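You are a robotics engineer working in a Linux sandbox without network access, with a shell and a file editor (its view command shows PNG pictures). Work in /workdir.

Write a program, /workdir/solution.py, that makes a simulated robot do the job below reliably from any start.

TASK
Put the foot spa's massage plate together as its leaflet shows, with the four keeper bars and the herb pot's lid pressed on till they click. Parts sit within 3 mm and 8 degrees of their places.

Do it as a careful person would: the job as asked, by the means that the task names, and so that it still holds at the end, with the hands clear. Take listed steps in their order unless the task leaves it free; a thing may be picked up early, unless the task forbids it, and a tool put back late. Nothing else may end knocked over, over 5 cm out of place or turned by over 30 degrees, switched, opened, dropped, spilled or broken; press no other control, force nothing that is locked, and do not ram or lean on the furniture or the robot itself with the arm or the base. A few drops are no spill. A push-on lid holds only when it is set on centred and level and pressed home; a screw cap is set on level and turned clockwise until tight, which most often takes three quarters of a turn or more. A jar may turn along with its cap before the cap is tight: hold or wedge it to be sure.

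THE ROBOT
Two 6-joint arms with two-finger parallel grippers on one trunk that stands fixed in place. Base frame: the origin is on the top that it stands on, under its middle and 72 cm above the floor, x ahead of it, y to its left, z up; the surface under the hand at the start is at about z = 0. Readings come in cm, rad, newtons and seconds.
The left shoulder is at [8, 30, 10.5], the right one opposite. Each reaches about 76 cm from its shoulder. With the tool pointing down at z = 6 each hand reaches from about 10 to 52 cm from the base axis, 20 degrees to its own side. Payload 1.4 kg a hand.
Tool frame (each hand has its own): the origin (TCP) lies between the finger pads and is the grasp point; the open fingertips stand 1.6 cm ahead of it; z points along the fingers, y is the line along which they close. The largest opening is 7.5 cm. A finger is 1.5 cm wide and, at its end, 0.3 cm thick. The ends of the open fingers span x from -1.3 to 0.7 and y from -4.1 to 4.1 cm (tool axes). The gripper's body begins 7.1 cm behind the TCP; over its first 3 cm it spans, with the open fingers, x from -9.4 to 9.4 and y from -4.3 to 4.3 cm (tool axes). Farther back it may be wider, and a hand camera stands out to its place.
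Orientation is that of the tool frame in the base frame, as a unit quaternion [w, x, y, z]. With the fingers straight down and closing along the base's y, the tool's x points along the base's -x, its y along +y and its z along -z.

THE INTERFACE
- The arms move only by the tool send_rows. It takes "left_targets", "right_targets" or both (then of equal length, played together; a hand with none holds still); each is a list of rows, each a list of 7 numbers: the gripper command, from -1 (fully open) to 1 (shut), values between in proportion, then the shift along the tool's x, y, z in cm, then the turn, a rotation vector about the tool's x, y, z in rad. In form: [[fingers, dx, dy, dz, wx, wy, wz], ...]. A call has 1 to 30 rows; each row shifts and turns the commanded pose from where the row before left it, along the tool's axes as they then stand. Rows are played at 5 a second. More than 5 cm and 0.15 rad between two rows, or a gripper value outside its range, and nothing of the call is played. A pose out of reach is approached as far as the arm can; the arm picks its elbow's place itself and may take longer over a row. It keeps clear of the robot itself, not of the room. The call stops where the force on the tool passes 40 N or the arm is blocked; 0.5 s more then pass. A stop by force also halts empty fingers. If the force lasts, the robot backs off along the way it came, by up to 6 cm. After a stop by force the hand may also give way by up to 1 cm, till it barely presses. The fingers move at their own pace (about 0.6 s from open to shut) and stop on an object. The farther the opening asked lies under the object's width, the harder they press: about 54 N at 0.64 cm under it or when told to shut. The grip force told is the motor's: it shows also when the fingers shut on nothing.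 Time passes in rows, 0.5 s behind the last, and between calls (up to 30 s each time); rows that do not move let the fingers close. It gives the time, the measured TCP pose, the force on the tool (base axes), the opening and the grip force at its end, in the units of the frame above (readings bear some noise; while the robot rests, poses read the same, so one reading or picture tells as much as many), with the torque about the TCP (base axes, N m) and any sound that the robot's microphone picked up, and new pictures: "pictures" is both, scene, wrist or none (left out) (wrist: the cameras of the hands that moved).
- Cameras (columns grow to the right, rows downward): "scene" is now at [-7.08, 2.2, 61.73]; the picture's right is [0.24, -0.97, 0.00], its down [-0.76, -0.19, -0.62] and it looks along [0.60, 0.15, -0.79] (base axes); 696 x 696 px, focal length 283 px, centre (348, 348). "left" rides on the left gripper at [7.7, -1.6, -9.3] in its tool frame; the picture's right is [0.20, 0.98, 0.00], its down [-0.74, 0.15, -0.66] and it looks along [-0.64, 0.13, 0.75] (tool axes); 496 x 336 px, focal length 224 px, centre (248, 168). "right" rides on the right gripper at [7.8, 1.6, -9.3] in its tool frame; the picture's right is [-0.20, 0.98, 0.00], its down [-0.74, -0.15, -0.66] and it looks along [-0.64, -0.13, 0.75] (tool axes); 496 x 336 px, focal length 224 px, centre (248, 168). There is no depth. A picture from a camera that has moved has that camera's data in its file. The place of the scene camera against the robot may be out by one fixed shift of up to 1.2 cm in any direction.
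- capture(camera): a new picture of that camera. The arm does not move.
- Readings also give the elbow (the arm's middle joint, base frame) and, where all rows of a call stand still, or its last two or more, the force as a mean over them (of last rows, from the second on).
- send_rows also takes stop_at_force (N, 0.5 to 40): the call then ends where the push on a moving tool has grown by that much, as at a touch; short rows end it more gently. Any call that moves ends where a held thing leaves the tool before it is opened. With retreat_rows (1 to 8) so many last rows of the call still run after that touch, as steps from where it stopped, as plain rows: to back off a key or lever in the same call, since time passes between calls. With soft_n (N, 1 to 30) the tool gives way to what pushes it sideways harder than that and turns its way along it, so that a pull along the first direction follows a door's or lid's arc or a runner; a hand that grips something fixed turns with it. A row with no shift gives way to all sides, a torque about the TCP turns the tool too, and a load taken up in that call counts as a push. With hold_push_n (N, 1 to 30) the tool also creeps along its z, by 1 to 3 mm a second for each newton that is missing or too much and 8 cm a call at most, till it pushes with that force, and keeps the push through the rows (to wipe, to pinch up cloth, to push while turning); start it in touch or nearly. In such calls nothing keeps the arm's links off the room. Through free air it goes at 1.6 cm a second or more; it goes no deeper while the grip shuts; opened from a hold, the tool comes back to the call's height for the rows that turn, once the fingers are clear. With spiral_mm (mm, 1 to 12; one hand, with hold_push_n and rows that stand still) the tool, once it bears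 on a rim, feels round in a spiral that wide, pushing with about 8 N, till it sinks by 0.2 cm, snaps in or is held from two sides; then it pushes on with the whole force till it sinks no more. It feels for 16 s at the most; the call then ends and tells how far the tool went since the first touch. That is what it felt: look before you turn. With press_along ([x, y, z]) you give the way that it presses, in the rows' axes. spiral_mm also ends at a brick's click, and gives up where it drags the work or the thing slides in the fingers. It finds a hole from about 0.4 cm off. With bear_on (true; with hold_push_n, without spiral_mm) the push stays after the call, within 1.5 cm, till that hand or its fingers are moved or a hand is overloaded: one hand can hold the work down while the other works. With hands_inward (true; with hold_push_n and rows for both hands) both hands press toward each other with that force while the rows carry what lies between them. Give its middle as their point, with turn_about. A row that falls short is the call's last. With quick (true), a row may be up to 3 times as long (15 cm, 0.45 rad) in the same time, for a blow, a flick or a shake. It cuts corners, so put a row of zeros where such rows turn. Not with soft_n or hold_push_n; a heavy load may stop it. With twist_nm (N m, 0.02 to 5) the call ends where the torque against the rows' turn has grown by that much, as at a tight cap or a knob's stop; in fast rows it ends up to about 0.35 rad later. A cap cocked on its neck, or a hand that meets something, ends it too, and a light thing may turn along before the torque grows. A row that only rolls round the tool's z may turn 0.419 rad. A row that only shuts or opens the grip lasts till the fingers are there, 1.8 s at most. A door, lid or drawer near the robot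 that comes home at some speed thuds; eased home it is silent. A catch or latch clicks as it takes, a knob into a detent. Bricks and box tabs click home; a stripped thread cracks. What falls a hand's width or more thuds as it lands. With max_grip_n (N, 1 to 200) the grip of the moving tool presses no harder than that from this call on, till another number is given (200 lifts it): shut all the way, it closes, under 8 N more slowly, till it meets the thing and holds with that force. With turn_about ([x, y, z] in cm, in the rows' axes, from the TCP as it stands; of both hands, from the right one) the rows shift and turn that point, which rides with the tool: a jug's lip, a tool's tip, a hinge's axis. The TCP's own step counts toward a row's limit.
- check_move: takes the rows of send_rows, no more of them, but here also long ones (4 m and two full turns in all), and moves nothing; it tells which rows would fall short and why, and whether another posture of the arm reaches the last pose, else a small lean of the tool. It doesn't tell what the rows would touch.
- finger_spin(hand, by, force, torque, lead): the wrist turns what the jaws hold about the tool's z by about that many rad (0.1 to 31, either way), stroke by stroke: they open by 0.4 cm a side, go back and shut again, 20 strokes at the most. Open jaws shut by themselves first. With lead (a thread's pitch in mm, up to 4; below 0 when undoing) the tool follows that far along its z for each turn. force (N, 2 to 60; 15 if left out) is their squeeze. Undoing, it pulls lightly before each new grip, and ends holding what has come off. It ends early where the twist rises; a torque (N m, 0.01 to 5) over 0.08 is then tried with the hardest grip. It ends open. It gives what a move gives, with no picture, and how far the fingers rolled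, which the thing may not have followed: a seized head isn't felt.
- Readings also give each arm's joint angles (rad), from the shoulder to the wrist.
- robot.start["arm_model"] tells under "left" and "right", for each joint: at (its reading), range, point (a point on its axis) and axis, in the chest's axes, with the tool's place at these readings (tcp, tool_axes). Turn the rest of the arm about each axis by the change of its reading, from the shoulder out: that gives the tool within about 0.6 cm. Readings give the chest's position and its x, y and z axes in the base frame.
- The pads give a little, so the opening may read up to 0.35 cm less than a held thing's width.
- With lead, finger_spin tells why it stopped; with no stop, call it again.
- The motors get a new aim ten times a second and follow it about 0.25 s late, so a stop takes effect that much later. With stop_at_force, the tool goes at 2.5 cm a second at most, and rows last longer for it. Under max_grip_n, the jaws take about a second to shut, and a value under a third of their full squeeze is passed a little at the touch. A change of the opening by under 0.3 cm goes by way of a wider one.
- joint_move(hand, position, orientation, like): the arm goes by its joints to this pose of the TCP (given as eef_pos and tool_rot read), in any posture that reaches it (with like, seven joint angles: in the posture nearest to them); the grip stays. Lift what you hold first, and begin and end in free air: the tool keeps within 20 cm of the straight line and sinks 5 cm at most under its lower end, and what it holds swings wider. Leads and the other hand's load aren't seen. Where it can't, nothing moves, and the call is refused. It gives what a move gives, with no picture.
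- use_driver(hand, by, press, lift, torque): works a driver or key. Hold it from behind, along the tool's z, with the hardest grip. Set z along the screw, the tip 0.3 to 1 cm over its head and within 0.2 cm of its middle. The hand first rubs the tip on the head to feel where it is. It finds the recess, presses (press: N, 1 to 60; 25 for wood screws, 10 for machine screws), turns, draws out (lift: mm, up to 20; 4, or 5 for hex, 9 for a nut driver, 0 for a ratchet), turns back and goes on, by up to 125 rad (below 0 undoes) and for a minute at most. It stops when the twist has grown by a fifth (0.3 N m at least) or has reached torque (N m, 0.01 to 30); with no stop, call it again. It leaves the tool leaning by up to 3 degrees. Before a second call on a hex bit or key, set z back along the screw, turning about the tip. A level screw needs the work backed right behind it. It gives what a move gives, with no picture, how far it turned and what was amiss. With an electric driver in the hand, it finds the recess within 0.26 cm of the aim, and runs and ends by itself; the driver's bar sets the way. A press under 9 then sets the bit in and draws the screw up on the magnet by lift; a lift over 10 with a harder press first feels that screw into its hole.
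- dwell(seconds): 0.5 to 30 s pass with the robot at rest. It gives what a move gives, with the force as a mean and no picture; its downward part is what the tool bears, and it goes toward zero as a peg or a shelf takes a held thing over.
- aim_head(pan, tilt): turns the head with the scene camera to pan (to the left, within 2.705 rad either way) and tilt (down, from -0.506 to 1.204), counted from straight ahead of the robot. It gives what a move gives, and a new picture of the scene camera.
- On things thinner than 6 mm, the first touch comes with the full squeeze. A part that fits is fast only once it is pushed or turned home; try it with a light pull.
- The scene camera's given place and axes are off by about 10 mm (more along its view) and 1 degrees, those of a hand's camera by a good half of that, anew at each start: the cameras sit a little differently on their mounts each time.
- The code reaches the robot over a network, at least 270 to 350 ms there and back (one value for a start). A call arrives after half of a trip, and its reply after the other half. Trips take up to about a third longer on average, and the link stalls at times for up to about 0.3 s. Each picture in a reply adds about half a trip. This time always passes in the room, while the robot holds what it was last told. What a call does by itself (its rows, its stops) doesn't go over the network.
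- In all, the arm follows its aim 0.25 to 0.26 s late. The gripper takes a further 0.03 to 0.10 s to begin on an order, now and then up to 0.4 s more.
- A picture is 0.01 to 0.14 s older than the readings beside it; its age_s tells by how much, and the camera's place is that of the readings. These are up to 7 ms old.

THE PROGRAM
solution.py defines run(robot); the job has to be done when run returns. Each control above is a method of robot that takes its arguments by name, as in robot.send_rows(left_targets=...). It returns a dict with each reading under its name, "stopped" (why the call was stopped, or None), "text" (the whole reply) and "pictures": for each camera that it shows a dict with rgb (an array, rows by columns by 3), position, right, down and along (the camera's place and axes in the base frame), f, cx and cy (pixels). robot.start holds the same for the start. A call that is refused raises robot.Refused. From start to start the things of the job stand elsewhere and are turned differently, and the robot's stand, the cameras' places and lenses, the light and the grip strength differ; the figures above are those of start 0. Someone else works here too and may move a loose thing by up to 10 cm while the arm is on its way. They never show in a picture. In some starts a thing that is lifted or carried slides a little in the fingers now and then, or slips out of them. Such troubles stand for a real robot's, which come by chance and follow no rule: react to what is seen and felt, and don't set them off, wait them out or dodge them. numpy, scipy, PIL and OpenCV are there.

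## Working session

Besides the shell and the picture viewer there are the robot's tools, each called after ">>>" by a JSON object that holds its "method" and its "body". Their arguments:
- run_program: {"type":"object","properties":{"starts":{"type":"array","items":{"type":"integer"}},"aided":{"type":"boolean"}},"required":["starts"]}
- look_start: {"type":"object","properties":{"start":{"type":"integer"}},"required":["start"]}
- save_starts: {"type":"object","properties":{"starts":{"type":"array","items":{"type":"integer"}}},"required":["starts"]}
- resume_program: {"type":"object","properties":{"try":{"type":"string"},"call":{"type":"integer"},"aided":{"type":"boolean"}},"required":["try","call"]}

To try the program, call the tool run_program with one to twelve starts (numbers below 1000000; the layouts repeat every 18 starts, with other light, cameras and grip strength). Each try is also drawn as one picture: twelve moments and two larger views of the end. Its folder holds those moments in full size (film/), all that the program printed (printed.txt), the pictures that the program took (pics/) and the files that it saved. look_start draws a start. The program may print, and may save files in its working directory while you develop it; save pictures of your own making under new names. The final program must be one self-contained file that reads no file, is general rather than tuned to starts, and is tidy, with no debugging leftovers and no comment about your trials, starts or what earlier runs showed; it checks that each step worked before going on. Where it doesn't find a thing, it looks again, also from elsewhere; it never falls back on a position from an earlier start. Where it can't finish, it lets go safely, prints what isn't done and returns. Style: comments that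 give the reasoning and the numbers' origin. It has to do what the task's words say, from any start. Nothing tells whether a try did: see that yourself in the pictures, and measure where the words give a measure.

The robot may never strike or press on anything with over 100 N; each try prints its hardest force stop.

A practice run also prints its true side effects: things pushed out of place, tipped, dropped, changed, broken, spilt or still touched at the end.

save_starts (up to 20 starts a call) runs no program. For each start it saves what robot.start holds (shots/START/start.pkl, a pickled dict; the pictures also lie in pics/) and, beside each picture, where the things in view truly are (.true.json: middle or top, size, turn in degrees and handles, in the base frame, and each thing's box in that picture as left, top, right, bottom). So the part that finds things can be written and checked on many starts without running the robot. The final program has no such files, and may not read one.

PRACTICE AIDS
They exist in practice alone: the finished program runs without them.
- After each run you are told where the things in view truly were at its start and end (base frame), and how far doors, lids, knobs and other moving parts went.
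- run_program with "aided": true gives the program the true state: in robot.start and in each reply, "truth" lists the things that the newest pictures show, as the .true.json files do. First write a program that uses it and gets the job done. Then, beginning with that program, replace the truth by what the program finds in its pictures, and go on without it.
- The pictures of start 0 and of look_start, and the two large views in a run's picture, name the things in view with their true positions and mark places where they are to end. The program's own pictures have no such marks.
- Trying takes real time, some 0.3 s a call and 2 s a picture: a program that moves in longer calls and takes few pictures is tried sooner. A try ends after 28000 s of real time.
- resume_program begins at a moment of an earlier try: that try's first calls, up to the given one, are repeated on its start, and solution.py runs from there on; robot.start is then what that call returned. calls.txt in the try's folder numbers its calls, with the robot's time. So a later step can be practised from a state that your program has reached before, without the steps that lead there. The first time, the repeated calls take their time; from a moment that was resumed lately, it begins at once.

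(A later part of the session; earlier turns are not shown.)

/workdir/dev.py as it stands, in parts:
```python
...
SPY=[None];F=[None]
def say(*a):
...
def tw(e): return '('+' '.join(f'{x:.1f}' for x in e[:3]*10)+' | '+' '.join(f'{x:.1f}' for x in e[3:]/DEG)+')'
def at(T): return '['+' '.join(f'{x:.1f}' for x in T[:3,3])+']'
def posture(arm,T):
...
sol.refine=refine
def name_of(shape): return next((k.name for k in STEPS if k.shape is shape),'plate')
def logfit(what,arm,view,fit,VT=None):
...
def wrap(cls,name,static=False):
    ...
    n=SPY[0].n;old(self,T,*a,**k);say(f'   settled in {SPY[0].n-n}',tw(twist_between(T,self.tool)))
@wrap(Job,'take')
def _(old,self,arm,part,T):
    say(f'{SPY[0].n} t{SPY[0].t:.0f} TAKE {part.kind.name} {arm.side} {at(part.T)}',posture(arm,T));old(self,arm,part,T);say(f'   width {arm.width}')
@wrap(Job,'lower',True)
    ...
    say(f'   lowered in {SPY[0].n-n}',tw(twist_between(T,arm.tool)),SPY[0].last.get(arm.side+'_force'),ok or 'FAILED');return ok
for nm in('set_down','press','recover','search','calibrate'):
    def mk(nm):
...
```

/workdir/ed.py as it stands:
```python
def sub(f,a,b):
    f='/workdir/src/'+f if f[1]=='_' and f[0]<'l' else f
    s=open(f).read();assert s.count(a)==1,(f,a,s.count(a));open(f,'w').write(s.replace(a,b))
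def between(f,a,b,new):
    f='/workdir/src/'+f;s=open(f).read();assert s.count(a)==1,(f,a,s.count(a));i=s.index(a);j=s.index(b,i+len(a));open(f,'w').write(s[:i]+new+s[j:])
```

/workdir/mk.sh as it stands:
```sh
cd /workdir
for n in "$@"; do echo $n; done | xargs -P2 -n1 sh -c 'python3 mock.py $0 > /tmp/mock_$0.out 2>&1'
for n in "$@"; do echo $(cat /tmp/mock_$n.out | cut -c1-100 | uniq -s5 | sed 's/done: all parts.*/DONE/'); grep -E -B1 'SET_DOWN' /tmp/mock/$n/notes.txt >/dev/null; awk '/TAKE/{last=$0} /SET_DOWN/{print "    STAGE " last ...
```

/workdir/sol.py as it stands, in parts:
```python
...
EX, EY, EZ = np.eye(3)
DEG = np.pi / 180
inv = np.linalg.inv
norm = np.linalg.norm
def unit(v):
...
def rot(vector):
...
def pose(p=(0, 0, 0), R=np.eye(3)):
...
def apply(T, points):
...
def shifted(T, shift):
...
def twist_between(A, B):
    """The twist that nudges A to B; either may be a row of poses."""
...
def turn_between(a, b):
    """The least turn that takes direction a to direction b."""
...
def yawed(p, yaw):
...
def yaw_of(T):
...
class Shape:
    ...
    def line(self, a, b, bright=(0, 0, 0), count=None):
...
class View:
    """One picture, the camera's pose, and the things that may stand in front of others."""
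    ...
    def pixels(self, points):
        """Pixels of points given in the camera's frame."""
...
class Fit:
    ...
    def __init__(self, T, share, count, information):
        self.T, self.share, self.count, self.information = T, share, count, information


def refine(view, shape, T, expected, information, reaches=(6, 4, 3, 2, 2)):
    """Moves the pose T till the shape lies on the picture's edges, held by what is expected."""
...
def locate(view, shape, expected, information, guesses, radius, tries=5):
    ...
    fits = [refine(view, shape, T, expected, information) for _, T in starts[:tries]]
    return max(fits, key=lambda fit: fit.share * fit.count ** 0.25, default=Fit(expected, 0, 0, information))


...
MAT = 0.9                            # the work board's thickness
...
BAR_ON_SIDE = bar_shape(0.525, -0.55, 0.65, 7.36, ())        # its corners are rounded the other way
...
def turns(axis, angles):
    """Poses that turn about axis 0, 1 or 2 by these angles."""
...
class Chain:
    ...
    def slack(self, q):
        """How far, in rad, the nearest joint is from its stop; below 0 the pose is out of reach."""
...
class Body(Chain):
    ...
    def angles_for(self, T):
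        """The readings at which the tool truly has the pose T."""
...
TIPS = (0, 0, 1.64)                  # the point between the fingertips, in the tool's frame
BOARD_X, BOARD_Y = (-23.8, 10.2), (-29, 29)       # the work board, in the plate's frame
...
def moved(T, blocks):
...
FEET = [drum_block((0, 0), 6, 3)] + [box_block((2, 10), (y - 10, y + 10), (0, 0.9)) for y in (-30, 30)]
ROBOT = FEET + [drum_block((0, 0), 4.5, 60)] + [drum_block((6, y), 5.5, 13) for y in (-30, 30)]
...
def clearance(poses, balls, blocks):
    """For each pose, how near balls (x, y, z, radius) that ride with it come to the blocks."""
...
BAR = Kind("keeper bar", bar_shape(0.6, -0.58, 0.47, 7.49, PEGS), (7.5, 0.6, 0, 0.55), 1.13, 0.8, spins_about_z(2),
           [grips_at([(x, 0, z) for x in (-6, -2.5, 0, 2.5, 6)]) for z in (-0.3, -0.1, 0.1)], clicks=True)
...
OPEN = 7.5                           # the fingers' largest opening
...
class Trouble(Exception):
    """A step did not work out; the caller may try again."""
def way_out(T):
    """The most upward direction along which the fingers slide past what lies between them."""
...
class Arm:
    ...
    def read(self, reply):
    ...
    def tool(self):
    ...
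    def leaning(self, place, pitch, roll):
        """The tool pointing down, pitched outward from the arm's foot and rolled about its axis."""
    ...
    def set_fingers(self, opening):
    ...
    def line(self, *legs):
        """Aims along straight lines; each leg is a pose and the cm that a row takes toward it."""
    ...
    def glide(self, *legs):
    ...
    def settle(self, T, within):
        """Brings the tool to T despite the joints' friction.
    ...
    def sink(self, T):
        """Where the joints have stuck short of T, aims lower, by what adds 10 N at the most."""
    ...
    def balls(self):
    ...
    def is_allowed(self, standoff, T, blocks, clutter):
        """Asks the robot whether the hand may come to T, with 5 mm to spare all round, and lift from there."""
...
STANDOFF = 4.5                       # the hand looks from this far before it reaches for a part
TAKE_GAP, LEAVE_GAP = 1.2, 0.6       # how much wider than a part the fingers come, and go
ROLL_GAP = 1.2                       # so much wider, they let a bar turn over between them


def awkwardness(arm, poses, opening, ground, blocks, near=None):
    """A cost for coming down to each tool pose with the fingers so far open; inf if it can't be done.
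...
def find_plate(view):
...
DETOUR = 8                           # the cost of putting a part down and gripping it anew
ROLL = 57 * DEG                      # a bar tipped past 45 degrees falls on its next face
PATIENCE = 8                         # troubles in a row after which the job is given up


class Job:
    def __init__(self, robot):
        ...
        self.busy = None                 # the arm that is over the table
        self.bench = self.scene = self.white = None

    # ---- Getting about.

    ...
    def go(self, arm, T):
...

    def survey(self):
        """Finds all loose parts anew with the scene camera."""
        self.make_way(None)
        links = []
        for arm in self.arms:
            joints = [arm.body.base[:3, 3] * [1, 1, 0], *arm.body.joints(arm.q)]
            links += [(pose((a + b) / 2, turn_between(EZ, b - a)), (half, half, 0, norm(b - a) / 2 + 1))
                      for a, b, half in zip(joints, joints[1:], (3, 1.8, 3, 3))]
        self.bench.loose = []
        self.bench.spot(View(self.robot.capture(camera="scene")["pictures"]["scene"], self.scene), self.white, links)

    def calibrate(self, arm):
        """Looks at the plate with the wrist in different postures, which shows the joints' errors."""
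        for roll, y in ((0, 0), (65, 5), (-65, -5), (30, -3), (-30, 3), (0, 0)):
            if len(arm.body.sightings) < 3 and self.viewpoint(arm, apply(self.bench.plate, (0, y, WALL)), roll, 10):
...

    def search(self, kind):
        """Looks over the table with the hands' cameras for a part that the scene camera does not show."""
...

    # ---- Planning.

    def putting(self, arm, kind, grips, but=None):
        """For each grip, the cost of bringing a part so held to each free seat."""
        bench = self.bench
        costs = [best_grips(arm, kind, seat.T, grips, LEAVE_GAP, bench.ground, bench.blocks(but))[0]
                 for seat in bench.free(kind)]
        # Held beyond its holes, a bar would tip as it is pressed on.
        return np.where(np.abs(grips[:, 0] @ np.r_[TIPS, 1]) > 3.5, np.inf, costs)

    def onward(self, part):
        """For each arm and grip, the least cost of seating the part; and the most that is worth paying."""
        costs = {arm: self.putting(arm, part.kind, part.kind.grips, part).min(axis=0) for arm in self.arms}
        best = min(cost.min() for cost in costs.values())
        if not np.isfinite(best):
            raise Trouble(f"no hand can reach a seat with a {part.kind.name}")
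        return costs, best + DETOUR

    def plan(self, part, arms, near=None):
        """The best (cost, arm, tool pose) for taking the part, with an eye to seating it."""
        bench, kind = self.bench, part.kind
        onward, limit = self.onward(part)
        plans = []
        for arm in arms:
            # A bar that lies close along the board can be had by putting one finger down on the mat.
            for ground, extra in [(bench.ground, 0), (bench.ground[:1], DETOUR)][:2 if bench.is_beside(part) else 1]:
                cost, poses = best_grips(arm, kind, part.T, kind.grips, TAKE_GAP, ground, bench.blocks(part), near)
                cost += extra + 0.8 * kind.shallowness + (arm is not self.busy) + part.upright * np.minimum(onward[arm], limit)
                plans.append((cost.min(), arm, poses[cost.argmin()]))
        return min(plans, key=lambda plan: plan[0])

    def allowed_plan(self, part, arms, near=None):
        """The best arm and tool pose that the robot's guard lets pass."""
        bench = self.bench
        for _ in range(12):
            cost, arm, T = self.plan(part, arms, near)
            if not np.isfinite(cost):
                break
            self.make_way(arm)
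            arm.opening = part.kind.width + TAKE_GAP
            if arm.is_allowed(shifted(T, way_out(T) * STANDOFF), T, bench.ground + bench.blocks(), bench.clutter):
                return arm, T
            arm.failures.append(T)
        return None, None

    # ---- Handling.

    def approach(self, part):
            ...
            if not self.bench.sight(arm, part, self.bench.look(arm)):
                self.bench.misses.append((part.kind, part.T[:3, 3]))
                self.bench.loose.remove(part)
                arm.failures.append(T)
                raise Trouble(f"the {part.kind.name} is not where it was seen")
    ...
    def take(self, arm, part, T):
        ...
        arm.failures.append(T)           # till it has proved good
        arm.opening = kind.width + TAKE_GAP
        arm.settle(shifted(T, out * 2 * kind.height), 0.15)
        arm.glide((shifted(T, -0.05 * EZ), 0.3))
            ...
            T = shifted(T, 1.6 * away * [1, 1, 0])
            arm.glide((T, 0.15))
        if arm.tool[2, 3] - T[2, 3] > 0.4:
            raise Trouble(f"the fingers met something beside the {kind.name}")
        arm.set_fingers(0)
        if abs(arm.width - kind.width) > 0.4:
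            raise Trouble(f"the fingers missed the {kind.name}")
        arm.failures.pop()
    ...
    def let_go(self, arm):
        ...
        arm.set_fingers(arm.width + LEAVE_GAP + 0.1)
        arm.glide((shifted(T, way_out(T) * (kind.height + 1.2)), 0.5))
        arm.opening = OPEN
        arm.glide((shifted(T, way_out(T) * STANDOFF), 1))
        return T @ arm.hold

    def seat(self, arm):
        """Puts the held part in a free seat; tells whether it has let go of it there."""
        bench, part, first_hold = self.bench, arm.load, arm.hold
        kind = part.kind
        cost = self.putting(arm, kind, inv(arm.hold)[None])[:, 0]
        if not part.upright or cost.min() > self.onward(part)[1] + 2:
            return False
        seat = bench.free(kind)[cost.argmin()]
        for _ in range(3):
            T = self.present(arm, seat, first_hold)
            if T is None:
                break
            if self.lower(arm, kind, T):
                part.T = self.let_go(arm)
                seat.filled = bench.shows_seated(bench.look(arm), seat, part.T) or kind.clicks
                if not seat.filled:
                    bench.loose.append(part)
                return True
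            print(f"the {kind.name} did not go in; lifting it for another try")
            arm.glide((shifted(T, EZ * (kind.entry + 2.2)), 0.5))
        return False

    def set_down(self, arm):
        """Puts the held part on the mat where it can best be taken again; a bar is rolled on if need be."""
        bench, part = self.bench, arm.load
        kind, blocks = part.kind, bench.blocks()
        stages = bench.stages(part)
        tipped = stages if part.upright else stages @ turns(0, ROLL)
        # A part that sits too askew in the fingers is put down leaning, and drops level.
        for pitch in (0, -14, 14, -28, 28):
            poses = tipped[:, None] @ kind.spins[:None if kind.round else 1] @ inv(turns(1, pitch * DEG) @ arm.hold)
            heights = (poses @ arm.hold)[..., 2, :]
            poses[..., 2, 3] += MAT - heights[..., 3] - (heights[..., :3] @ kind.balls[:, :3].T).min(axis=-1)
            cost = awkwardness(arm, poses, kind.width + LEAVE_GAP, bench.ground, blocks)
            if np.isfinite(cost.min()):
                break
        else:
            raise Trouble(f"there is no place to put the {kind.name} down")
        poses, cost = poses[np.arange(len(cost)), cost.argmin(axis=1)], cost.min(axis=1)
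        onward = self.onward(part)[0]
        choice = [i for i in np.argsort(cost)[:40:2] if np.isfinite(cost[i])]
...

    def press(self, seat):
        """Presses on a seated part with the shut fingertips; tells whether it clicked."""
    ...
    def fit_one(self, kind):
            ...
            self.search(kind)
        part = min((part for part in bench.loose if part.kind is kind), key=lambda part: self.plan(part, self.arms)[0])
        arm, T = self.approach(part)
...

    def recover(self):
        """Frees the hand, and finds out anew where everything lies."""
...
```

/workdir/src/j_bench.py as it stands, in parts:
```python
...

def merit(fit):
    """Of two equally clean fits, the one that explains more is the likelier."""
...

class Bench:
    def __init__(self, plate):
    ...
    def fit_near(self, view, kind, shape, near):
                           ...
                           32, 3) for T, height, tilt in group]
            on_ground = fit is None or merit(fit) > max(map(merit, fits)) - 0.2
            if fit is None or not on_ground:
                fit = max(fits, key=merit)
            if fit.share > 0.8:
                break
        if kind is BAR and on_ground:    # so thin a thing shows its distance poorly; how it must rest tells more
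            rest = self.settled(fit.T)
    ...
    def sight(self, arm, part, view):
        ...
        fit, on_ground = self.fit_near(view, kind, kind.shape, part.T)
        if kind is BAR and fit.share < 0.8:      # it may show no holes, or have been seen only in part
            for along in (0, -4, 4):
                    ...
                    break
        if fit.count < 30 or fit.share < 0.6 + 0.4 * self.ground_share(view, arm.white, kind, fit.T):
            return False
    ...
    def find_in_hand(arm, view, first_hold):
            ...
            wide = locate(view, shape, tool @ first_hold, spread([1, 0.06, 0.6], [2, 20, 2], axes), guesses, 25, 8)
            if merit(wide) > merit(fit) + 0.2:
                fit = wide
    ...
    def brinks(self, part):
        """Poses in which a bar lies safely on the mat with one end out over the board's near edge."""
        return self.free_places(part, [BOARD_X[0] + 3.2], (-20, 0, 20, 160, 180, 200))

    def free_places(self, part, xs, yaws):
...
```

```bash
cd /workdir && cat > e1.py <<'EOF'
from ed import *
sub('b_fit.py','''        self.T, self.share, self.count, self.information = T, share, count, information
''','''        self.T, self.share, self.count, self.information = T, share, count, information
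        self.merit = share * count ** 0.25       # of two equally clean fits, the one that explains more is the likelier
        self.is_sure = share > 0.8 and count > 40
''')
sub('b_fit.py','key=lambda fit: fit.share * fit.count ** 0.25, default','key=lambda fit: fit.merit, default')
between('j_bench.py','def merit(fit):','class Bench:','')
sub('j_bench.py','''            on_ground = fit is None or merit(fit) > max(map(merit, fits)) - 0.2
            if fit is None or not on_ground:
                fit = max(fits, key=merit)
            if fit.share > 0.8:
                break
''','''            best = max(fits, key=lambda fit: fit.merit)
            on_ground = fit is None or fit.merit > best.merit - 0.2
            if fit is None or not on_ground:
                fit = best
            if fit.is_sure:
                break
''')
between('j_bench.py','        if kind is BAR and fit.share < 0.8:','        if fit.count < 30 or','''        # A bar may show no holes, have swung as it rolled, or have been seen only in part.
        for along, yaw in ((0, 0), (0, -12), (0, 12), (-4, 0), (4, 0)):
            if kind is BAR and not fit.is_sure:
                other = self.fit_near(view, kind, BAR_ON_SIDE, part.T @ yawed(EX * along, yaw * DEG))
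                if other[0].merit > fit.merit + 0.1:
                    fit, on_ground = other
''')
sub('j_bench.py','if merit(wide) > merit(fit) + 0.2:','if wide.merit > fit.merit + 0.2:')
sub('j_bench.py','''        """Poses in which a bar lies safely on the mat with one end out over the board's near edge."""
        return self.free_places(part, [BOARD_X[0] + 3.2], (-20, 0, 20, 160, 180, 200))
''','''        """Poses in which a bar stands tipped on the mat with one end out over the board's near edge."""
        level = self.free_places(part, [BOARD_X[0] + 3.2], (-20, 0, 20, 160, 180, 200))
        return np.array([self.rested(BAR, T @ turns(0, ROLL)) for T in level])
''')
sub('h_plan.py','''ROLL_GAP = 1.2                       # so much wider, they let a bar turn over between them
''','''ROLL = 57 * DEG                      # a bar tipped past 45 degrees falls on its next face
ROLL_GAP = 1.2                       # so much wider, the fingers let it turn over between them
''')
sub('k_job.py','''ROLL = 57 * DEG                      # a bar tipped past 45 degrees falls on its next face
''','')
sub('k_job.py','''        self.bench = self.scene = self.white = None
''','''        self.bench = self.scene = self.white = None
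        self.hidden = None               # which of the PLACES the last survey could not see
''')
sub('k_job.py','''PATIENCE = 8                         # troubles in a row after which the job is given up
''','''PATIENCE = 8                         # troubles in a row after which the job is given up
PLACES = TABLE[4::8, 4::8].reshape(-1, 3) + EZ * 1.6     # a coarse grid of where a part may lie
''')
between('k_job.py','    def survey(self):','    def calibrate(','''    def survey(self):
        """Finds all loose parts anew with the scene camera."""
        self.make_way(None)
        blocks = list(FEET)
        for arm in self.arms:
            joints = [arm.body.base[:3, 3] * [1, 1, 0], *arm.body.joints(arm.q)]
            blocks += [(pose((a + b) / 2, turn_between(EZ, b - a)), (half, half, 0, norm(b - a) / 2 + 1))
                       for a, b, half in zip(joints, joints[1:], (3, 1.8, 3, 3))]
        view = View(self.robot.capture(camera="scene")["pictures"]["scene"], self.scene)
        self.bench.loose = []
        self.bench.spot(view, self.white, blocks)
        self.hidden = ~in_sight(view, screen_of(blocks), PLACES, 2.5)

''')
between('k_job.py','    def search(self, kind):','    # ---- Planning.','''    def lookouts(self, arm):
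        """Tool poses high over the table, each with the PLACES that the hand's camera sees from there."""
        bench, view = self.bench, arm.view(self.robot.start["pictures"][arm.side], OPEN)
        foot, screen = arm.body.base[:3, 3] * [1, 1, 0], screen_of(bench.blocks())
        poses = np.array([arm.leaning(foot + rot(EZ * bearing * DEG) @ (reach, 0, 19), pitch * DEG, roll * DEG)
                          for reach in (16, 25, 34, 43) for bearing in range(-100, 101, 25)
                          for pitch in (-30, -5, 20) for roll in (-70, 0, 70)])
        for T in poses[awkwardness(arm, poses, OPEN, bench.clutter, bench.blocks()) < 7]:
            view.T = T @ arm.mount
            yield arm, T, in_sight(view, screen, PLACES, 1.5)

    def search(self, kind):
        """Looks for a part with the hands' cameras, first where the scene camera could not see."""
        bench = self.bench
        lookouts = [lookout for arm in self.arms for lookout in self.lookouts(arm)]
        reach = np.min([norm((PLACES - arm.body.base[:3, 3])[:, :2], axis=1) for arm in self.arms], axis=0)
        chance = np.where(self.hidden, 1, 0.05) * (reach < 66)
        for _ in range(10):
            arm, T, seen = max(lookouts, key=lambda lookout: chance[lookout[2]].sum())
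            chance[seen] *= 0.2
            self.calibrate(arm)
            arm.opening = OPEN
            if arm.is_allowed(T, T, bench.ground + bench.blocks(), bench.clutter):
                self.go(arm, T)
                bench.spot(bench.look(arm), arm.white, ROBOT, 0.35)
            if bench.missing(kind) < len(bench.free(kind)):
                return
        bench.misses = [(other, place) for other, place in bench.misses if other is not kind]
        raise Trouble(f"no {kind.name} was found")

''')
between('k_job.py','    def putting(self','    # ---- Handling.','''    def putting(self, arm, kind, grips, but=None):
        """For each grip, the cost of bringing a part so held to each free seat."""
        bench = self.bench
        costs = np.array([best_grips(arm, kind, seat.T, grips, LEAVE_GAP, bench.ground, bench.blocks(but))[0]
                          for seat in bench.free(kind)])
        along = grips[:, 0] @ np.r_[TIPS, 1]
        # Held beyond its holes, a bar would tip as it is pressed on.  Held at the hole on the
        # camera's side, it hides the other one behind the fingers.
        return np.where(np.abs(along) > 3.5, np.inf, costs + 3 * (along * grips[:, 0, 0] > 1))

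    def onward(self, part):
        """For each arm and grip, the least cost of seating or rolling the part; and the most that is worth paying."""
        bench, kind = self.bench, part.kind
        if part.upright:
            costs = {arm: self.putting(arm, kind, kind.grips, part).min(axis=0) for arm in self.arms}
        else:
            poses = bench.brinks(part)[:, None] @ kind.grips
            costs = {arm: awkwardness(arm, poses, kind.width + ROLL_GAP, bench.ground, bench.blocks(part)).min(axis=0)
                     for arm in self.arms}
        best = min(cost.min() for cost in costs.values())
        if not np.isfinite(best):
            raise Trouble(f"no hand can go on with the {kind.name}")
        return costs, best + DETOUR

    def plan(self, part, arms, near=None):
        """The best (cost, arm, tool pose, gap of the fingers) for taking the part, with an eye to what follows."""
        bench, kind = self.bench, part.kind
        onward, limit = self.onward(part)
        # Each way is: its extra cost, the part's pose as the fingers take it, their gap, and the ground.
        ways = [(0, part.T, TAKE_GAP, bench.ground), (4, part.T, LEAVE_GAP, bench.ground)]
        if kind is BAR:                  # fingers that come down on a bar aslant turn it square as they shut
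            ways += [(3, part.T @ turns(0, lean * DEG), TAKE_GAP, bench.ground) for lean in (-22, 22)]
        if bench.is_beside(part):        # close along the board, it can be had with one finger down on the mat
            ways.append((DETOUR, part.T, TAKE_GAP, bench.ground[:1]))
        best = (np.inf, None, None, None)
        for (extra, T, gap, ground), arm in itertools.product(ways, arms):
            later = extra + 0.8 * kind.shallowness + (arm is not self.busy) + np.minimum(onward[arm], limit)
            if later.min() < best[0]:
                cost, poses = best_grips(arm, kind, T, kind.grips, gap, ground, bench.blocks(part), near)
                if (cost + later).min() < best[0]:
                    best = ((cost + later).min(), arm, poses[(cost + later).argmin()], gap)
        return best

    def allowed_plan(self, part, arms, near=None):
        """The best arm and tool pose that the robot's guard lets pass; the arm's opening is set for it."""
        bench = self.bench
        for _ in range(12):
            _, arm, T, gap = self.plan(part, arms, near)
            if arm is None:
                break
            self.make_way(arm)
            arm.opening = part.kind.width + gap
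            if arm.is_allowed(shifted(T, way_out(T) * STANDOFF), T, bench.ground + bench.blocks(), bench.clutter):
                return arm, T
            arm.failures.append(T)
        return None, None

''')
sub('k_job.py','''                self.bench.misses.append((part.kind, part.T[:3, 3]))
                self.bench.loose.remove(part)
''','''                self.bench.forget(part)
''')
sub('k_job.py','''                return arm, T
        raise Trouble(f"no hand can get a grip''','''                return arm, T
        self.bench.forget(part)
        raise Trouble(f"no hand can get a grip''')
sub('k_job.py','''        arm.opening = kind.width + TAKE_GAP
        arm.settle(''','''        arm.settle(''')
sub('k_job.py','''            arm.glide((T, 0.15))
        if arm.tool''','''            arm.glide((T, 0.15))
        arm.sink(T)
        if arm.tool''')
sub('k_job.py','''            raise Trouble(f"the fingers missed the {kind.name}")''','''            bench.forget(part)
            raise Trouble(f"the fingers missed the {kind.name}")''')
between('k_job.py','        arm.glide((shifted(T, way_out(T) * (kind.height + 1.2)), 0.5))','        return T @ arm.hold','''        arm.glide((shifted(T, way_out(T) * (kind.height + 1.2)), 0.5), (shifted(T, way_out(T) * STANDOFF), 1))
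        arm.opening = OPEN
''')
between('k_job.py','    def seat(self, arm):','    def press(self, seat):','''    def seat(self, arm):
        """Puts the held part in a free seat; tells whether it has let go of it there."""
        bench, part, first_hold = self.bench, arm.load, arm.hold
        kind = part.kind
        cost = self.putting(arm, kind, inv(arm.hold)[None])[:, 0]
        if cost.min() > self.onward(part)[1] + 2:
            return False
        seat, silent = bench.free(kind)[cost.argmin()], 0
        for _ in range(3):
            T = self.present(arm, seat, first_hold)
            if T is None:
                break
            if self.lower(arm, kind, T):
                part.T = self.let_go(arm)
                seat.filled = kind.clicks or bench.shows_seated(bench.look(arm), seat, part.T)
                if not seat.filled:
                    bench.loose.append(part)
                return True
            silent += arm.tool[2, 3] - T[2, 3] < 0.15
            print(f"the {kind.name} did not go in; lifting it for another try")
            arm.glide((shifted(T, EZ * (kind.entry + 2.2)), 0.5))
        if kind is BAR and silent == 3:  # on its back it goes over the pegs, but cannot click
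            part.upright, part.on_back = False, True
        return False

    def put(self, arm, T, rest):
        """Brings the held part down on the mat, where it will come to rest in that pose."""
        self.go(arm, shifted(T, 3 * EZ))
        self.bench.look(arm)
        arm.settle(shifted(T, 0.8 * EZ), 0.3)
        arm.glide((shifted(T, -0.2 * EZ), 0.25))
        arm.load.T = rest
        self.bench.loose.append(arm.load)

    def roll(self, arm):
        """Lays the held bar on its next face, always the same way round; tells whether the grip allows that.

        The gripped end stands out over the board's edge, which leaves room for the lower finger.
        """
        bench, part = self.bench, arm.load
        brinks = bench.brinks(part)
        cost = awkwardness(arm, brinks @ inv(arm.hold), BAR.width + ROLL_GAP, bench.ground, bench.blocks())
        if not np.isfinite(cost.min()):
            return False
        brink = brinks[cost.argmin()]
        self.put(arm, brink @ inv(arm.hold), bench.rested(BAR, brink @ turns(0, -ROLL)))
        arm.load, part.upright, part.on_back = None, True, False
        arm.set_fingers(BAR.width + ROLL_GAP)
        # Drawn out upward, the lower finger would tip the bar back.
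        T = shifted(arm.tool, 2 * unit(way_out(arm.tool) * [1, 1, 0]))
        arm.glide((T, 0.4), (shifted(T, way_out(T) * STANDOFF), 1))
        return True

    def set_down(self, arm):
        """Puts the held part on the mat where it can best be taken again."""
        bench, part = self.bench, arm.load
        kind, blocks = part.kind, bench.blocks()
        stages = bench.stages(part)
        # A part that sits too askew in the fingers is put down leaning, and drops level.
        for pitch in (0, -14, 14, -28, 28):
            poses = stages[:, None] @ kind.spins[:None if kind.round else 1] @ inv(turns(1, pitch * DEG) @ arm.hold)
            heights = (poses @ arm.hold)[..., 2, :]
            poses[..., 2, 3] += MAT - heights[..., 3] - (heights[..., :3] @ kind.balls[:, :3].T).min(axis=-1)
            cost = awkwardness(arm, poses, kind.width + LEAVE_GAP, bench.ground, blocks)
            if np.isfinite(cost.min()):
                break
        else:
            raise Trouble(f"there is no place to put the {kind.name} down")
        poses, cost = poses[np.arange(len(cost)), cost.argmin(axis=1)], cost.min(axis=1)
        onward = self.onward(part)[0]
        choice = [i for i in np.argsort(cost)[:40:2] if np.isfinite(cost[i])]
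        later = [min((best_grips(other, kind, stages[i], kind.grips, TAKE_GAP, bench.ground, blocks)[0]
                      + onward[other]).min() for other in self.arms) for i in choice]
        best = choice[np.argmin(cost[choice] + np.minimum(later, 99))]
        self.put(arm, poses[best], stages[best])
        self.let_go(arm)

''')
between('k_job.py','        part = min((part for part in bench.loose if part.kind is kind)','    def recover(self):','''        parts = [part for part in bench.loose if part.kind is kind]
        # Where none of them can be gripped, another part that lies in the way is moved.
        parts += [other for other in bench.loose if other.kind is not kind
                  and clearance(other.T[None], other.kind.balls, [(part.T, kind.size) for part in parts])[0] < 1.5]
        part = min(parts, key=lambda part: self.plan(part, self.arms)[0] + 99 * (part.kind is not kind))
        arm, T = self.approach(part)
        for seat in bench.free(part.kind):       # it may have fallen into its seat
            if part.upright and bench.is_on(seat, part.T):
                seat.filled = True
                bench.loose.remove(part)
                return
        self.take(arm, part, T)
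        if part.kind is not kind or not (self.seat(arm) if part.upright else self.roll(arm)):
            self.set_down(arm)

''')
EOF
python3 e1.py && python3 build.py && cat mock.py && grep -n "merit" sol.py
```

```text
"""logic and planning dry run: exact arms, exact sight"""
from dv import *; import tr,time,sol,dev
S=pickle.load(open('/workdir/scenes.pkl','rb'));st0=S['011_start0'][0]
class Mock:
    class Refused(Exception): pass
    def __init__(s,n):
        s.start=st0;s.P,th=tr.things(tr.shot(n)[1]);s.t=0;s.job=None
        s.parts=[Part(k,T) for k,T in th]
        if len(s.parts)<13: s.parts.append(Part(BAR,yawed((22,-39.5,.6),160*DEG)))
        for p in s.parts:
            if p.kind is BAR and abs(p.T[2,2])<.5: p.T=p.T@turns(0,-np.pi/2);p.upright=False
        s.T={d:pose(st0[d+'_eef_pos'],Rotation.from_quat(np.roll(st0[d+'_tool_rot'],-1)).as_matrix()) for d in('left','right')};s.w=dict(left=7.5,right=7.5);s.worst=9;s.held=None
    def reply(s,heard=None):
        r=dict(stopped=None,text='',t=s.t,pictures=st0['pictures'],heard=heard)
        for d in s.T: r[d+'_eef_pos']=s.T[d][:3,3];r[d+'_tool_rot']=np.roll(Rotation.from_matrix(s.T[d][:3,:3]).as_quat(),1);r[d+'_gripper_width']=s.w[d]
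        return r
    def check_move(s,**k):
        assert len(list(k.values())[0])<=30;return dict(text='every row is in reach')
    def send_rows(s,**k):
        heard=None
        for arm in s.job.arms:
            d=arm.side;rows=k.get(d+'_targets')
            if not rows: continue
            assert len(rows)<=30
            for r in rows:
                if norm(r[1:4])>5 or norm(r[4:])>.15: raise Exception(f'row too long {r}')
                s.T[d]=s.T[d]@pose(r[1:4],rot(r[4:]));q=arm.body.inverse(s.T[d])
                if arm.body.slack(q)<0: dev.say('   OUT OF REACH',d,dev.at(s.T[d]),arm.body.slack(q))
                if arm.guard_gap(q[None])[0]<-.3: dev.say('   GUARD',d,dev.at(s.T[d]),arm.guard_gap(q[None])[0].round(1))
            want=(1-rows[-1][0])/2*7.5
            if want<.1 and s.held is None:
                p=min(s.parts,key=lambda p:norm(p.T[:3,3]-s.T[d][:3,3]))
                s.held=(p,inv(s.T[d])@p.T);s.w[d]=p.kind.width;s.snapped=False
            elif want>.1:
                s.w[d]=want
                if s.held:
                    p=s.held[0];T=s.T[d]@s.held[1];s.held=None
                    if p.kind is BAR and abs(T[2,2])<.7: p.upright=True;T=T@turns(0,-ROLL)
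                    p.T=T
            if s.held and s.held[0].kind.clicks and not s.snapped:
                T=s.T[d]@s.held[1]
                if any(norm(T[:3,3]-x.T[:3,3])<.4 for x in s.job.bench.seats if x.kind is s.held[0].kind): heard='snap';s.snapped=True
        s.t+=len(rows or k['left_targets'])/5+.9+.2*('pictures' in k)
        return s.reply(heard)
    def aim_head(s,**k): return s.reply()
    capture=aim_head
M=[None]
_init=Job.__init__
def init(self,robot): _init(self,robot);M[0].job=self
Job.__init__=init
sol.find_plate=lambda v:M[0].P
sol.white_of=lambda *a:np.ones(3)
def spot(self,*a,**k):
    for p in M[0].parts:
        if self.missing(p.kind)>0 and all(norm(p.T[:3,3]-o.T[:3,3])>1 for o in self.loose+self.filled()): self.loose.append(Part(p.kind,p.T))
Bench.spot=spot
def look(self,arm): arm.look();arm.body.sightings.append(0)
Bench.look=look
def sight(self,arm,part,view):
    p=min(M[0].parts,key=lambda p:norm(p.T[:3,3]-part.T[:3,3]));part.T=p.T;part.upright=p.upright;return True
Bench.sight=sight;Bench.find_in_hand=staticmethod(lambda *a:True);Bench.shows_seated=lambda *a:True
Arm.settle=Arm.settle.__closure__[1].cell_contents if not hasattr(Arm.settle.__closure__[0].cell_contents,'__call__') or Arm.settle.__closure__[1].cell_contents.__name__=='settle' else Arm.settle
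os.makedirs('/tmp/mock',exist_ok=True)
for n in map(int,sys.argv[1:]):
    os.makedirs(f'/tmp/mock/{n}',exist_ok=True);os.chdir(f'/tmp/mock/{n}');dev.F[0]=None
    M[0]=Mock(n);dev.Spy.dump=lambda *a:None;t=time.time();print('---',n,len(M[0].parts));dev.run(M[0]);print('cpu',round(time.time()-t),'sim',round(M[0].t),'calls',dev.SPY[0].n)
324:        self.merit = share * count ** 0.25       # of two equally clean fits, the one that explains more is the likelier
395:    return max(fits, key=lambda fit: fit.merit, default=Fit(expected, 0, 0, information))
1425:            best = max(fits, key=lambda fit: fit.merit)
1426:            on_ground = fit is None or fit.merit > best.merit - 0.2
1449:                if other[0].merit > fit.merit + 0.1:
1500:            if wide.merit > fit.merit + 0.2:
```

```bash
cd /workdir && python3 - <<'EOF'
s=open('dev.py').read()
s=s.replace("def name_of(shape): return next(","def name_of(shape): return 'keeper bar' if shape is BAR_ON_SIDE else next(")
s=s.replace("('set_down','press',","('set_down','roll','press',")
s=s.replace("""@wrap(Job,'take')""","""@wrap(Arm,'sink')
def _(old,self,T):
    n=SPY[0].n;old(self,T);say(f'   sunk in {SPY[0].n-n}',tw(twist_between(T,self.tool)))
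@wrap(Job,'take')""")
s=s.replace("{at(part.T)}',posture(arm,T));old(self,arm,part,T)","{at(part.T)}',posture(arm,T),f'gap {arm.opening-part.kind.width:.1f}',('at %.1f'%((inv(T)@part.T)[0,3]))*(part.kind is BAR));old(self,arm,part,T)")
open('dev.py','w').write(s)
EOF
time bash mk.sh 0 1 2 3 4 5 6 7 8 9 10 11 12 13 14 15 16 17 2>&1 | cut -c1-150
```

```text
--- 0 13 [238] trouble: no hand can get a grip on the pumice disc [248] not done: 1 x pumice disc, 1 x herb pot lid cpu 31 sim 552 calls 248
    STAGE 188 t425 TAKE keeper bar left [16.0 27.6 0.6] tilt 0 pitch 0 side 0 roll -37 gap 1.2 at 6.0
--- 1 13 [271] DONE cpu 34 sim 614 calls 271
    STAGE 187 t422 TAKE keeper bar right [14.9 -25.5 0.6] tilt 28 pitch -24 side -14 roll 28 gap 1.2 at 5.3
--- 2 13 [261] DONE cpu 28 sim 565 calls 261
    STAGE 181 t385 TAKE keeper bar right [22.0 -39.5 0.6] tilt 7 pitch -7 side 1 roll -9 gap 1.2 at -2.5
--- 3 13 [255] DONE cpu 26 sim 586 calls 255
--- 4 13 [195] the keeper bar did not go in; lifting it for another try [306] DONE cpu 33 sim 647 calls 306
    STAGE 181 t386 TAKE keeper bar right [39.3 -44.2 0.6] tilt 21 pitch 19 side -8 roll -22 gap 1.2 at 2.3
    STAGE 243 t506 TAKE herb pot right [20.0 -32.1 1.9] tilt 17 pitch -17 side -1 roll -3 gap 1.2 
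--- 5 13 [256] DONE cpu 21 sim 580 calls 256
--- 6 13 [270] DONE cpu 27 sim 611 calls 270
    STAGE 188 t425 TAKE keeper bar left [53.3 26.4 0.6] tilt 7 pitch 7 side 2 roll 16 gap 1.2 at -6.0
--- 7 13 [249] DONE cpu 26 sim 516 calls 249
    STAGE 170 t344 TAKE keeper bar right [22.0 -39.5 0.6] tilt 7 pitch -7 side 1 roll -9 gap 1.2 at -2.5
--- 8 13 [255] DONE cpu 30 sim 563 calls 255
--- 9 13 [251] DONE cpu 28 sim 558 calls 251
--- 10 13 [273] DONE cpu 32 sim 610 calls 273
    STAGE 189 t422 TAKE keeper bar left [28.5 23.5 1.5] tilt 0 pitch 0 side 0 roll 69 gap 1.2 at 2.5
--- 11 13 [273] DONE cpu 33 sim 623 calls 273
    STAGE 188 t423 TAKE keeper bar right [20.7 -21.4 1.4] tilt 0 pitch 0 side 0 roll -5 gap 1.2 at 2.5
--- 12 13 [251] DONE cpu 33 sim 552 calls 251
--- 13 13 [267] DONE cpu 42 sim 547 calls 267
    STAGE 170 t343 TAKE keeper bar right [21.2 -34.2 1.4] tilt 0 pitch 0 side 0 roll 3 gap 1.2 at 6.0
    STAGE 236 t478 TAKE herb pot lid right [27.4 10.7 1.4] tilt 11 pitch 10 side 2 roll -18 gap 1.2 
--- 14 13 [280] DONE cpu 34 sim 632 calls 280
--- 15 13 [271] DONE cpu 36 sim 608 calls 271
    STAGE 187 t419 TAKE keeper bar right [14.2 -28.6 0.6] tilt 22 pitch -18 side -13 roll -56 gap 1.2 at 6.0
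--- 16 13 [234] DONE cpu 25 sim 491 calls 234
--- 17 13 [253] DONE cpu 23 sim 551 calls 253
real	4m51.266s
user	9m9.926s
sys	0m4.163s
```

```bash
cd /workdir && cat t_plan.py && tail -12 /tmp/mock/0/notes.txt
```

```text
from dv import *; import tr,dev,sol
S=pickle.load(open('/workdir/scenes.pkl','rb'));st0=S['011_start0'][0]
class R: start=st0
def setup(n):
    J=Job(R);P,th=tr.things(tr.shot(n)[1]);J.bench=Bench(P);J.bench.loose=[Part(k,T) for k,T in th];return J
def why(arm,poses,opening,ground,blocks):
    flat=poses.reshape(-1,4,4);out=way_out(flat);q,raised=(arm.body.angles_for(shifted(flat,out*d)) for d in(0,STANDOFF));b=hand_balls(opening)
    return dict(slack=np.minimum(arm.body.slack(q),arm.body.slack(raised)),ground=clearance(flat,b,ground),gap=np.min([clearance(shifted(flat,out*d),b,blocks) for d in(0,1.5)],axis=0),guard=np.minimum(arm.guard_gap(q),arm.guard_gap(raised)),tilt=np.arccos(np.clip(-flat[:,2,2],-1,1))/DEG)
if __name__=='__main__':
  for n in(1,2,13):
    J=setup(n);B=J.bench
    for s in B.seats[:4]: s.filled=True
    B.loose=[p for p in B.loose if p.kind not in(BROWN,ORANGE)]
    for arm in J.arms:
        print(n,B.plate[1,3],arm.side,'put');print(J.putting(arm,TEAL,TEAL.grips).round(0))
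        for p in B.loose:
            if p.kind is TEAL: print(' take',dev.at(p.T),best_grips(arm,TEAL,p.T,TEAL.grips,TAKE_GAP,B.ground,B.blocks(p))[0].round(0))
  for n in(1,15):
    J=setup(n);B=J.bench;p=min([p for p in B.loose if p.kind is BAR],key=lambda p:norm(p.T[:2,3]-[14,-27]));print(n,dev.at(p.T),yaw_of(p.T)/DEG)
    for arm in J.arms:
        g=np.array(grips_at([(x,0,z) for x in(-6,-5,-2.5,0,2.5,5,6) for z in(-.3,.1)],(0,0,1.64)));poses=(p.T@BAR.spins@g[:,None]).reshape(-1,4,4)
        w=why(arm,poses,2.3,B.ground,B.blocks(p));ok=(w['slack']>.04)&(w['ground']>.08)
        for i in sorted(np.flatnonzero(ok),key=lambda i:-min(w['gap'][i],w['guard'][i]))[:5]: print(arm.side,dev.at(poses[i]),dev.posture(arm,poses[i]),{k:round(float(v[i]),2) for k,v in w.items()})
243 t552 RECOVER
244 t552 >> trouble: no hand can get a grip on the pumice disc
244 t552 RECOVER
245 t552 >> trouble: no hand can get a grip on the pumice disc
245 t552 RECOVER
246 t552 >> trouble: no hand can get a grip on the pumice disc
246 t552 RECOVER
247 t552 >> trouble: no hand can get a grip on the pumice disc
247 t552 RECOVER
248 t552 >> trouble: no hand can get a grip on the pumice disc
248 t552 >> not done: 1 x pumice disc, 1 x herb pot lid
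cpu 30.839507915000002 t 551.8999999999999
```

```bash
cd /workdir && cat > t_far.py <<'EOF'
from t_plan import *
J=setup(0);B=J.bench
print(dev.at(B.plate),yaw_of(B.plate)/DEG)
for p in B.loose:
    if p.kind in(PUMICE,POT,LID,BAR): print(p.kind.name,dev.at(p.T))
p=[p for p in B.loose if p.kind is PUMICE][0]
arm=J.arms[0];print(arm.body.limits.round(2), np.abs(arm.body.links), arm.body.base[:3,3])
g=np.array([pose((0,0,z),DOWN@rot(EY*pitch*DEG))@pose(-np.array(TIPS)) for z in(-1.2,-.9) for pitch in np.arange(-63,64,7)])
poses=(p.T@PUMICE.spins@g[:,None]).reshape(-1,4,4)
w=why(arm,poses,5.2,B.ground,B.blocks(p))
w['lift']=arm.body.slack(arm.body.angles_for(shifted(poses,EZ*STANDOFF)))
w['open']=clearance(shifted(poses,way_out(poses)*STANDOFF),hand_balls(OPEN),B.ground+B.blocks(p))
ok=(w['slack']>-.05)&(w['ground']>-.3)
for i in sorted(np.flatnonzero(ok),key=lambda i:w['tilt'][i])[:14]: print(dev.at(poses[i]),dev.posture(arm,poses[i]),{k:round(float(v[i]),2) for k,v in w.items()})
EOF
python3 t_far.py; grep -n "pumice" runs/012_start0/notes.txt | head -20 | cut -c1-200
```

```text
[45.3 11.0 0.9] 0.0
pumice disc [66.7 36.8 1.7]
herb pot [30.5 -12.8 2.3]
keeper bar [10.2 6.8 0.6]
keeper bar [23.9 40.4 1.3]
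keeper bar [17.1 -13.1 1.1]
keeper bar [16.0 27.6 0.6]
herb pot lid [25.3 32.3 1.7]
[[-3.02  2.58]
 [-1.54  2.06]
 [ 0.39  3.05]
 [-1.54  1.54]
 [ 0.03  3.11]
 [-2.06  2.06]] [26.406 25.226  7.394] [ 6.02 30.    6.41]
[65.8 36.8 1.8] tilt 35 pitch 35 side 5 roll 7 {'slack': 0.07, 'ground': 0.18, 'gap': -0.57, 'guard': 3.0, 'tilt': 35.0, 'lift': 0.07, 'open': -1.67}
[65.8 36.6 1.8] tilt 35 pitch 35 side -5 roll -7 {'slack': 0.06, 'ground': 0.18, 'gap': -1.81, 'guard': 3.0, 'tilt': 35.0, 'lift': 0.06, 'open': -2.79}
[66.0 37.5 1.8] tilt 35 pitch 17 side 31 roll -120 {'slack': -0.04, 'ground': 0.13, 'gap': 1.48, 'guard': 3.0, 'tilt': 35.0, 'lift': -0.04, 'open': 1.48}
[66.2 36.0 1.8] tilt 35 pitch 17 side -31 roll 120 {'slack': -0.04, 'ground': 0.13, 'gap': -6.11, 'guard': 3.0, 'tilt': 35.0, 'lift': -0.04, 'open': -6.07}
[65.8 36.8 2.1] tilt 35 pitch 35 side 5 roll 7 {'slack': 0.02, 'ground': 0.48, 'gap': -0.57, 'guard': 3.0, 'tilt': 35.0, 'lift': 0.02, 'open': -1.67}
[65.8 36.6 2.1] tilt 35 pitch 35 side -5 roll -7 {'slack': 0.02, 'ground': 0.48, 'gap': -1.81, 'guard': 3.0, 'tilt': 35.0, 'lift': 0.02, 'open': -2.72}
[66.0 37.5 2.1] tilt 35 pitch 17 side 31 roll -120 {'slack': -0.04, 'ground': 0.43, 'gap': 1.48, 'guard': 3.0, 'tilt': 35.0, 'lift': -0.04, 'open': 1.48}
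[65.8 37.4 1.7] tilt 42 pitch 33 side 27 roll 35 {'slack': 0.12, 'ground': 0.13, 'gap': 0.08, 'guard': 3.0, 'tilt': 42.0, 'lift': 0.12, 'open': -0.54}
[65.6 37.1 1.7] tilt 42 pitch 39 side 17 roll 20 {'slack': 0.47, 'ground': 0.13, 'gap': -0.27, 'guard': 3.0, 'tilt': 42.0, 'lift': 0.47, 'open': -0.88}
[65.6 36.8 1.7] tilt 42 pitch 42 side 6 roll 6 {'slack': 0.58, 'ground': 0.13, 'gap': -1.85, 'guard': 3.0, 'tilt': 42.0, 'lift': 0.58, 'open': -1.58}
[65.6 36.5 1.7] tilt 42 pitch 42 side -6 roll -7 {'slack': 0.58, 'ground': 0.13, 'gap': -1.85, 'guard': 3.0, 'tilt': 42.0, 'lift': 0.58, 'open': -2.74}
[65.7 36.3 1.7] tilt 42 pitch 39 side -17 roll -20 {'slack': 0.46, 'ground': 0.13, 'gap': -3.07, 'guard': 3.0, 'tilt': 42.0, 'lift': 0.46, 'open': -3.71}
[65.9 36.0 1.7] tilt 42 pitch 33 side -27 roll -35 {'slack': 0.12, 'ground': 0.13, 'gap': -4.57, 'guard': 3.0, 'tilt': 42.0, 'lift': 0.12, 'open': -3.59}
[65.8 37.4 2.0] tilt 42 pitch 33 side 27 roll 35 {'slack': 0.09, 'ground': 0.43, 'gap': 0.08, 'guard': 3.0, 'tilt': 42.0, 'lift': 0.09, 'open': -0.54}
1:  3 spot brown[38.9 -10.4 2.4] brown[50.2 35.5 2.4] orange[38.1 35.3 2.4] orange[51.0 -10.1 2.4] teal[44.3 35.5 2.4] teal[44.8 -10.1 2.4] pot[30.1 -11.6 2.3] lid[24.2 33.7 1.7] bar[16.6 -12.3 1.5] b
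243:  376 spot pumice[13.5 -36.0 1.7] | missing
245:   379 sight pumice disc 0.10/91 NO
246:379 t885 >> trouble: the pumice disc is not where it was seen
248:  383 spot lid[24.2 33.7 1.7] | missing pumice disc
251:  385 spot | missing pumice disc
253:  387 spot | missing pumice disc
255:  390 spot pumice[68.7 39.6 1.7] | missing
256:390 t915 >> trouble: no hand can get a grip on the pumice disc
258:  394 spot lid[24.2 33.7 1.7] | missing pumice disc
259:394 t924 >> trouble: no hand can get a grip on the pumice disc
261:  395 spot lid[24.2 33.7 1.7] | missing pumice disc
262:395 t924 >> trouble: no hand can get a grip on the pumice disc
264:  396 spot lid[24.2 33.7 1.7] | missing pumice disc
265:396 t924 >> trouble: no hand can get a grip on the pumice disc
267:  397 spot lid[24.2 33.7 1.7] | missing pumice disc
268:397 t924 >> trouble: no hand can get a grip on the pumice disc
270:  398 spot lid[24.2 33.7 1.7] | missing pumice disc
271:398 t924 >> trouble: no hand can get a grip on the pumice disc
273:  399 spot lid[24.2 33.7 1.7] | missing pumice disc
```

View /workdir/start0/pics/000_scene.png

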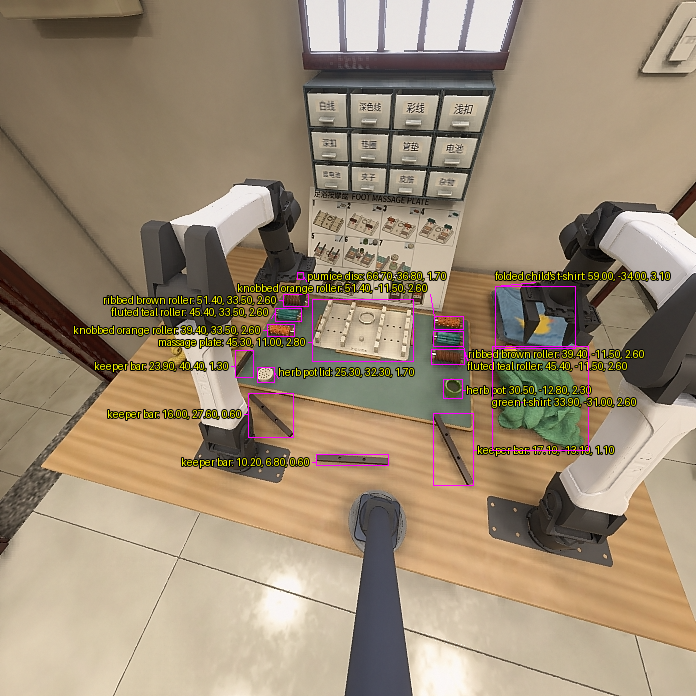

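```bash
cd /workdir && ls runs/012_start0/pics | awk -F_ '$1+0>374 && $1+0<395' | grep png | tr '\n' ' '; ls runs/012_start0/pics | head -8 | tr '\n' ' '; cat crop.py | head -30; python3 - <<'EOF'
import json,glob
d=json.load(open(glob.glob('/workdir/shots/0/pics/*scene*.true.json')[0]))
for t in (d if isinstance(d,list) else d.get('things',d)):
    if not any(k in t['name'] for k in('roller','bar','pot')): print(t)
EOF
```

```text
381_left.png 388_left.png 391_left.png 394_left.png 000_left.json 000_left.png 000_right.json 000_right.png 000_scene.json 000_scene.png 003_scene.json 003_scene.png """crop.py name cols scale hw hh run:n[r] ... : crops about the logged fit"""
from vf import *
cols,s,hw,hh=int(sys.argv[2]),float(sys.argv[3]),int(sys.argv[4]),int(sys.argv[5]);ims=[];C={}
for a in sys.argv[6:]:
    run,n=a.split(':');raw=n.endswith('r');n=int(n.rstrip('r'))
    if run not in C: C.clear();C[run]=views(load_log(run))
    calls,fits=C[run];f=[f for f in fits[n] if f[2]!='fix'][-1];v=mkview(calls,f)
    u,w=v.pixels(apply(inv(v.T),f[6][:3,3]));u=495-u;w=335-w
    im=overlay(v,[] if raw else [(SH[f[4]],f[6])],s,gamma=.7);im=cv2.copyMakeBorder(im,600,600,600,600,0)
    x,y=int(s*(u-hw))+600,int(s*(w-hh))+600;ims.append(im[y:y+int(2*s*hh),x:x+int(2*s*hw)].copy())
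mont(ims,cols,sys.argv[1],[a.split(':')[1] for a in sys.argv[6:]])
{'name': 'pumice disc', 'centre': [66.7, 36.8, 1.7], 'size': [4.2, 4.0, 3.4], 'yaw': 164.0, 'tilt': 0, 'foot_top_z': [0.0, 3.4], 'box': [297, 272, 303, 279]}
{'name': 'green t-shirt', 'centre': [33.9, -31.0, 2.6], 'corners': [[23.4, -39.6, 0.2], [38.7, -40.9, 0.5], [43.9, -25.0, 4.4], [24.0, -23.7, 1.2]], 'top_z': 7.5, 'box': [492, 346, 588, 450]}
{'name': "folded child's t-shirt", 'centre': [59.0, -34.0, 3.1], 'size': [18.9, 22.9, 2.1], 'yaw': -89.0, 'tilt': 0, 'foot_top_z': [2.1, 4.2], 'box': [495, 286, 575, 348]}
{'name': 'massage plate', 'centre': [45.3, 11.0, 2.8], 'size': [26.0, 17.0, 3.7], 'yaw': -90.0, 'tilt': 0, 'foot_top_z': [0.9, 4.6], 'box': [312, 299, 413, 361]}
```

```bash
cd /workdir && cat > t_leaf.py <<'EOF'
from t_plan import *
import json
from PIL import Image
def pic(run,n,cam='scene'):
    d=json.load(open(f'/workdir/runs/{run}/pics/{n:03d}_{cam}.json'));d['rgb']=np.array(Image.open(f'/workdir/runs/{run}/pics/{n:03d}_{cam}.png'))[...,:3];return d
ims=[]
for run in('012_start0','012_start1'):
    p=pic(run,3);v=View(p);P=find_plate(v)
    s=3;im=cv2.resize(p['rgb'],None,fx=s,fy=s,interpolation=cv2.INTER_CUBIC)
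    for T,(a,b,r,h) in moved(P,LEAFLET):
        c=np.array(list(itertools.product((-a,a),(-b,b),(-h,h))));uv=(v.pixels(apply(inv(v.T)@T,c))+.5)*s
        for i in range(8):
            for j in range(i):
                if bin(i^j).count('1')==1: cv2.line(im,tuple(uv[i].astype(int)),tuple(uv[j].astype(int)),(255,0,0),1)
    u,w=(v.pixels(apply(inv(v.T)@P,(15,0,15)))*s).astype(int)
    ims.append(im[max(w-400,0):max(w-400,0)+680,u-380:u+380])
Image.fromarray(np.hstack(ims)).save('/workdir/v/leaf.png')
EOF
python3 t_leaf.py
```

```text
(no output)
```

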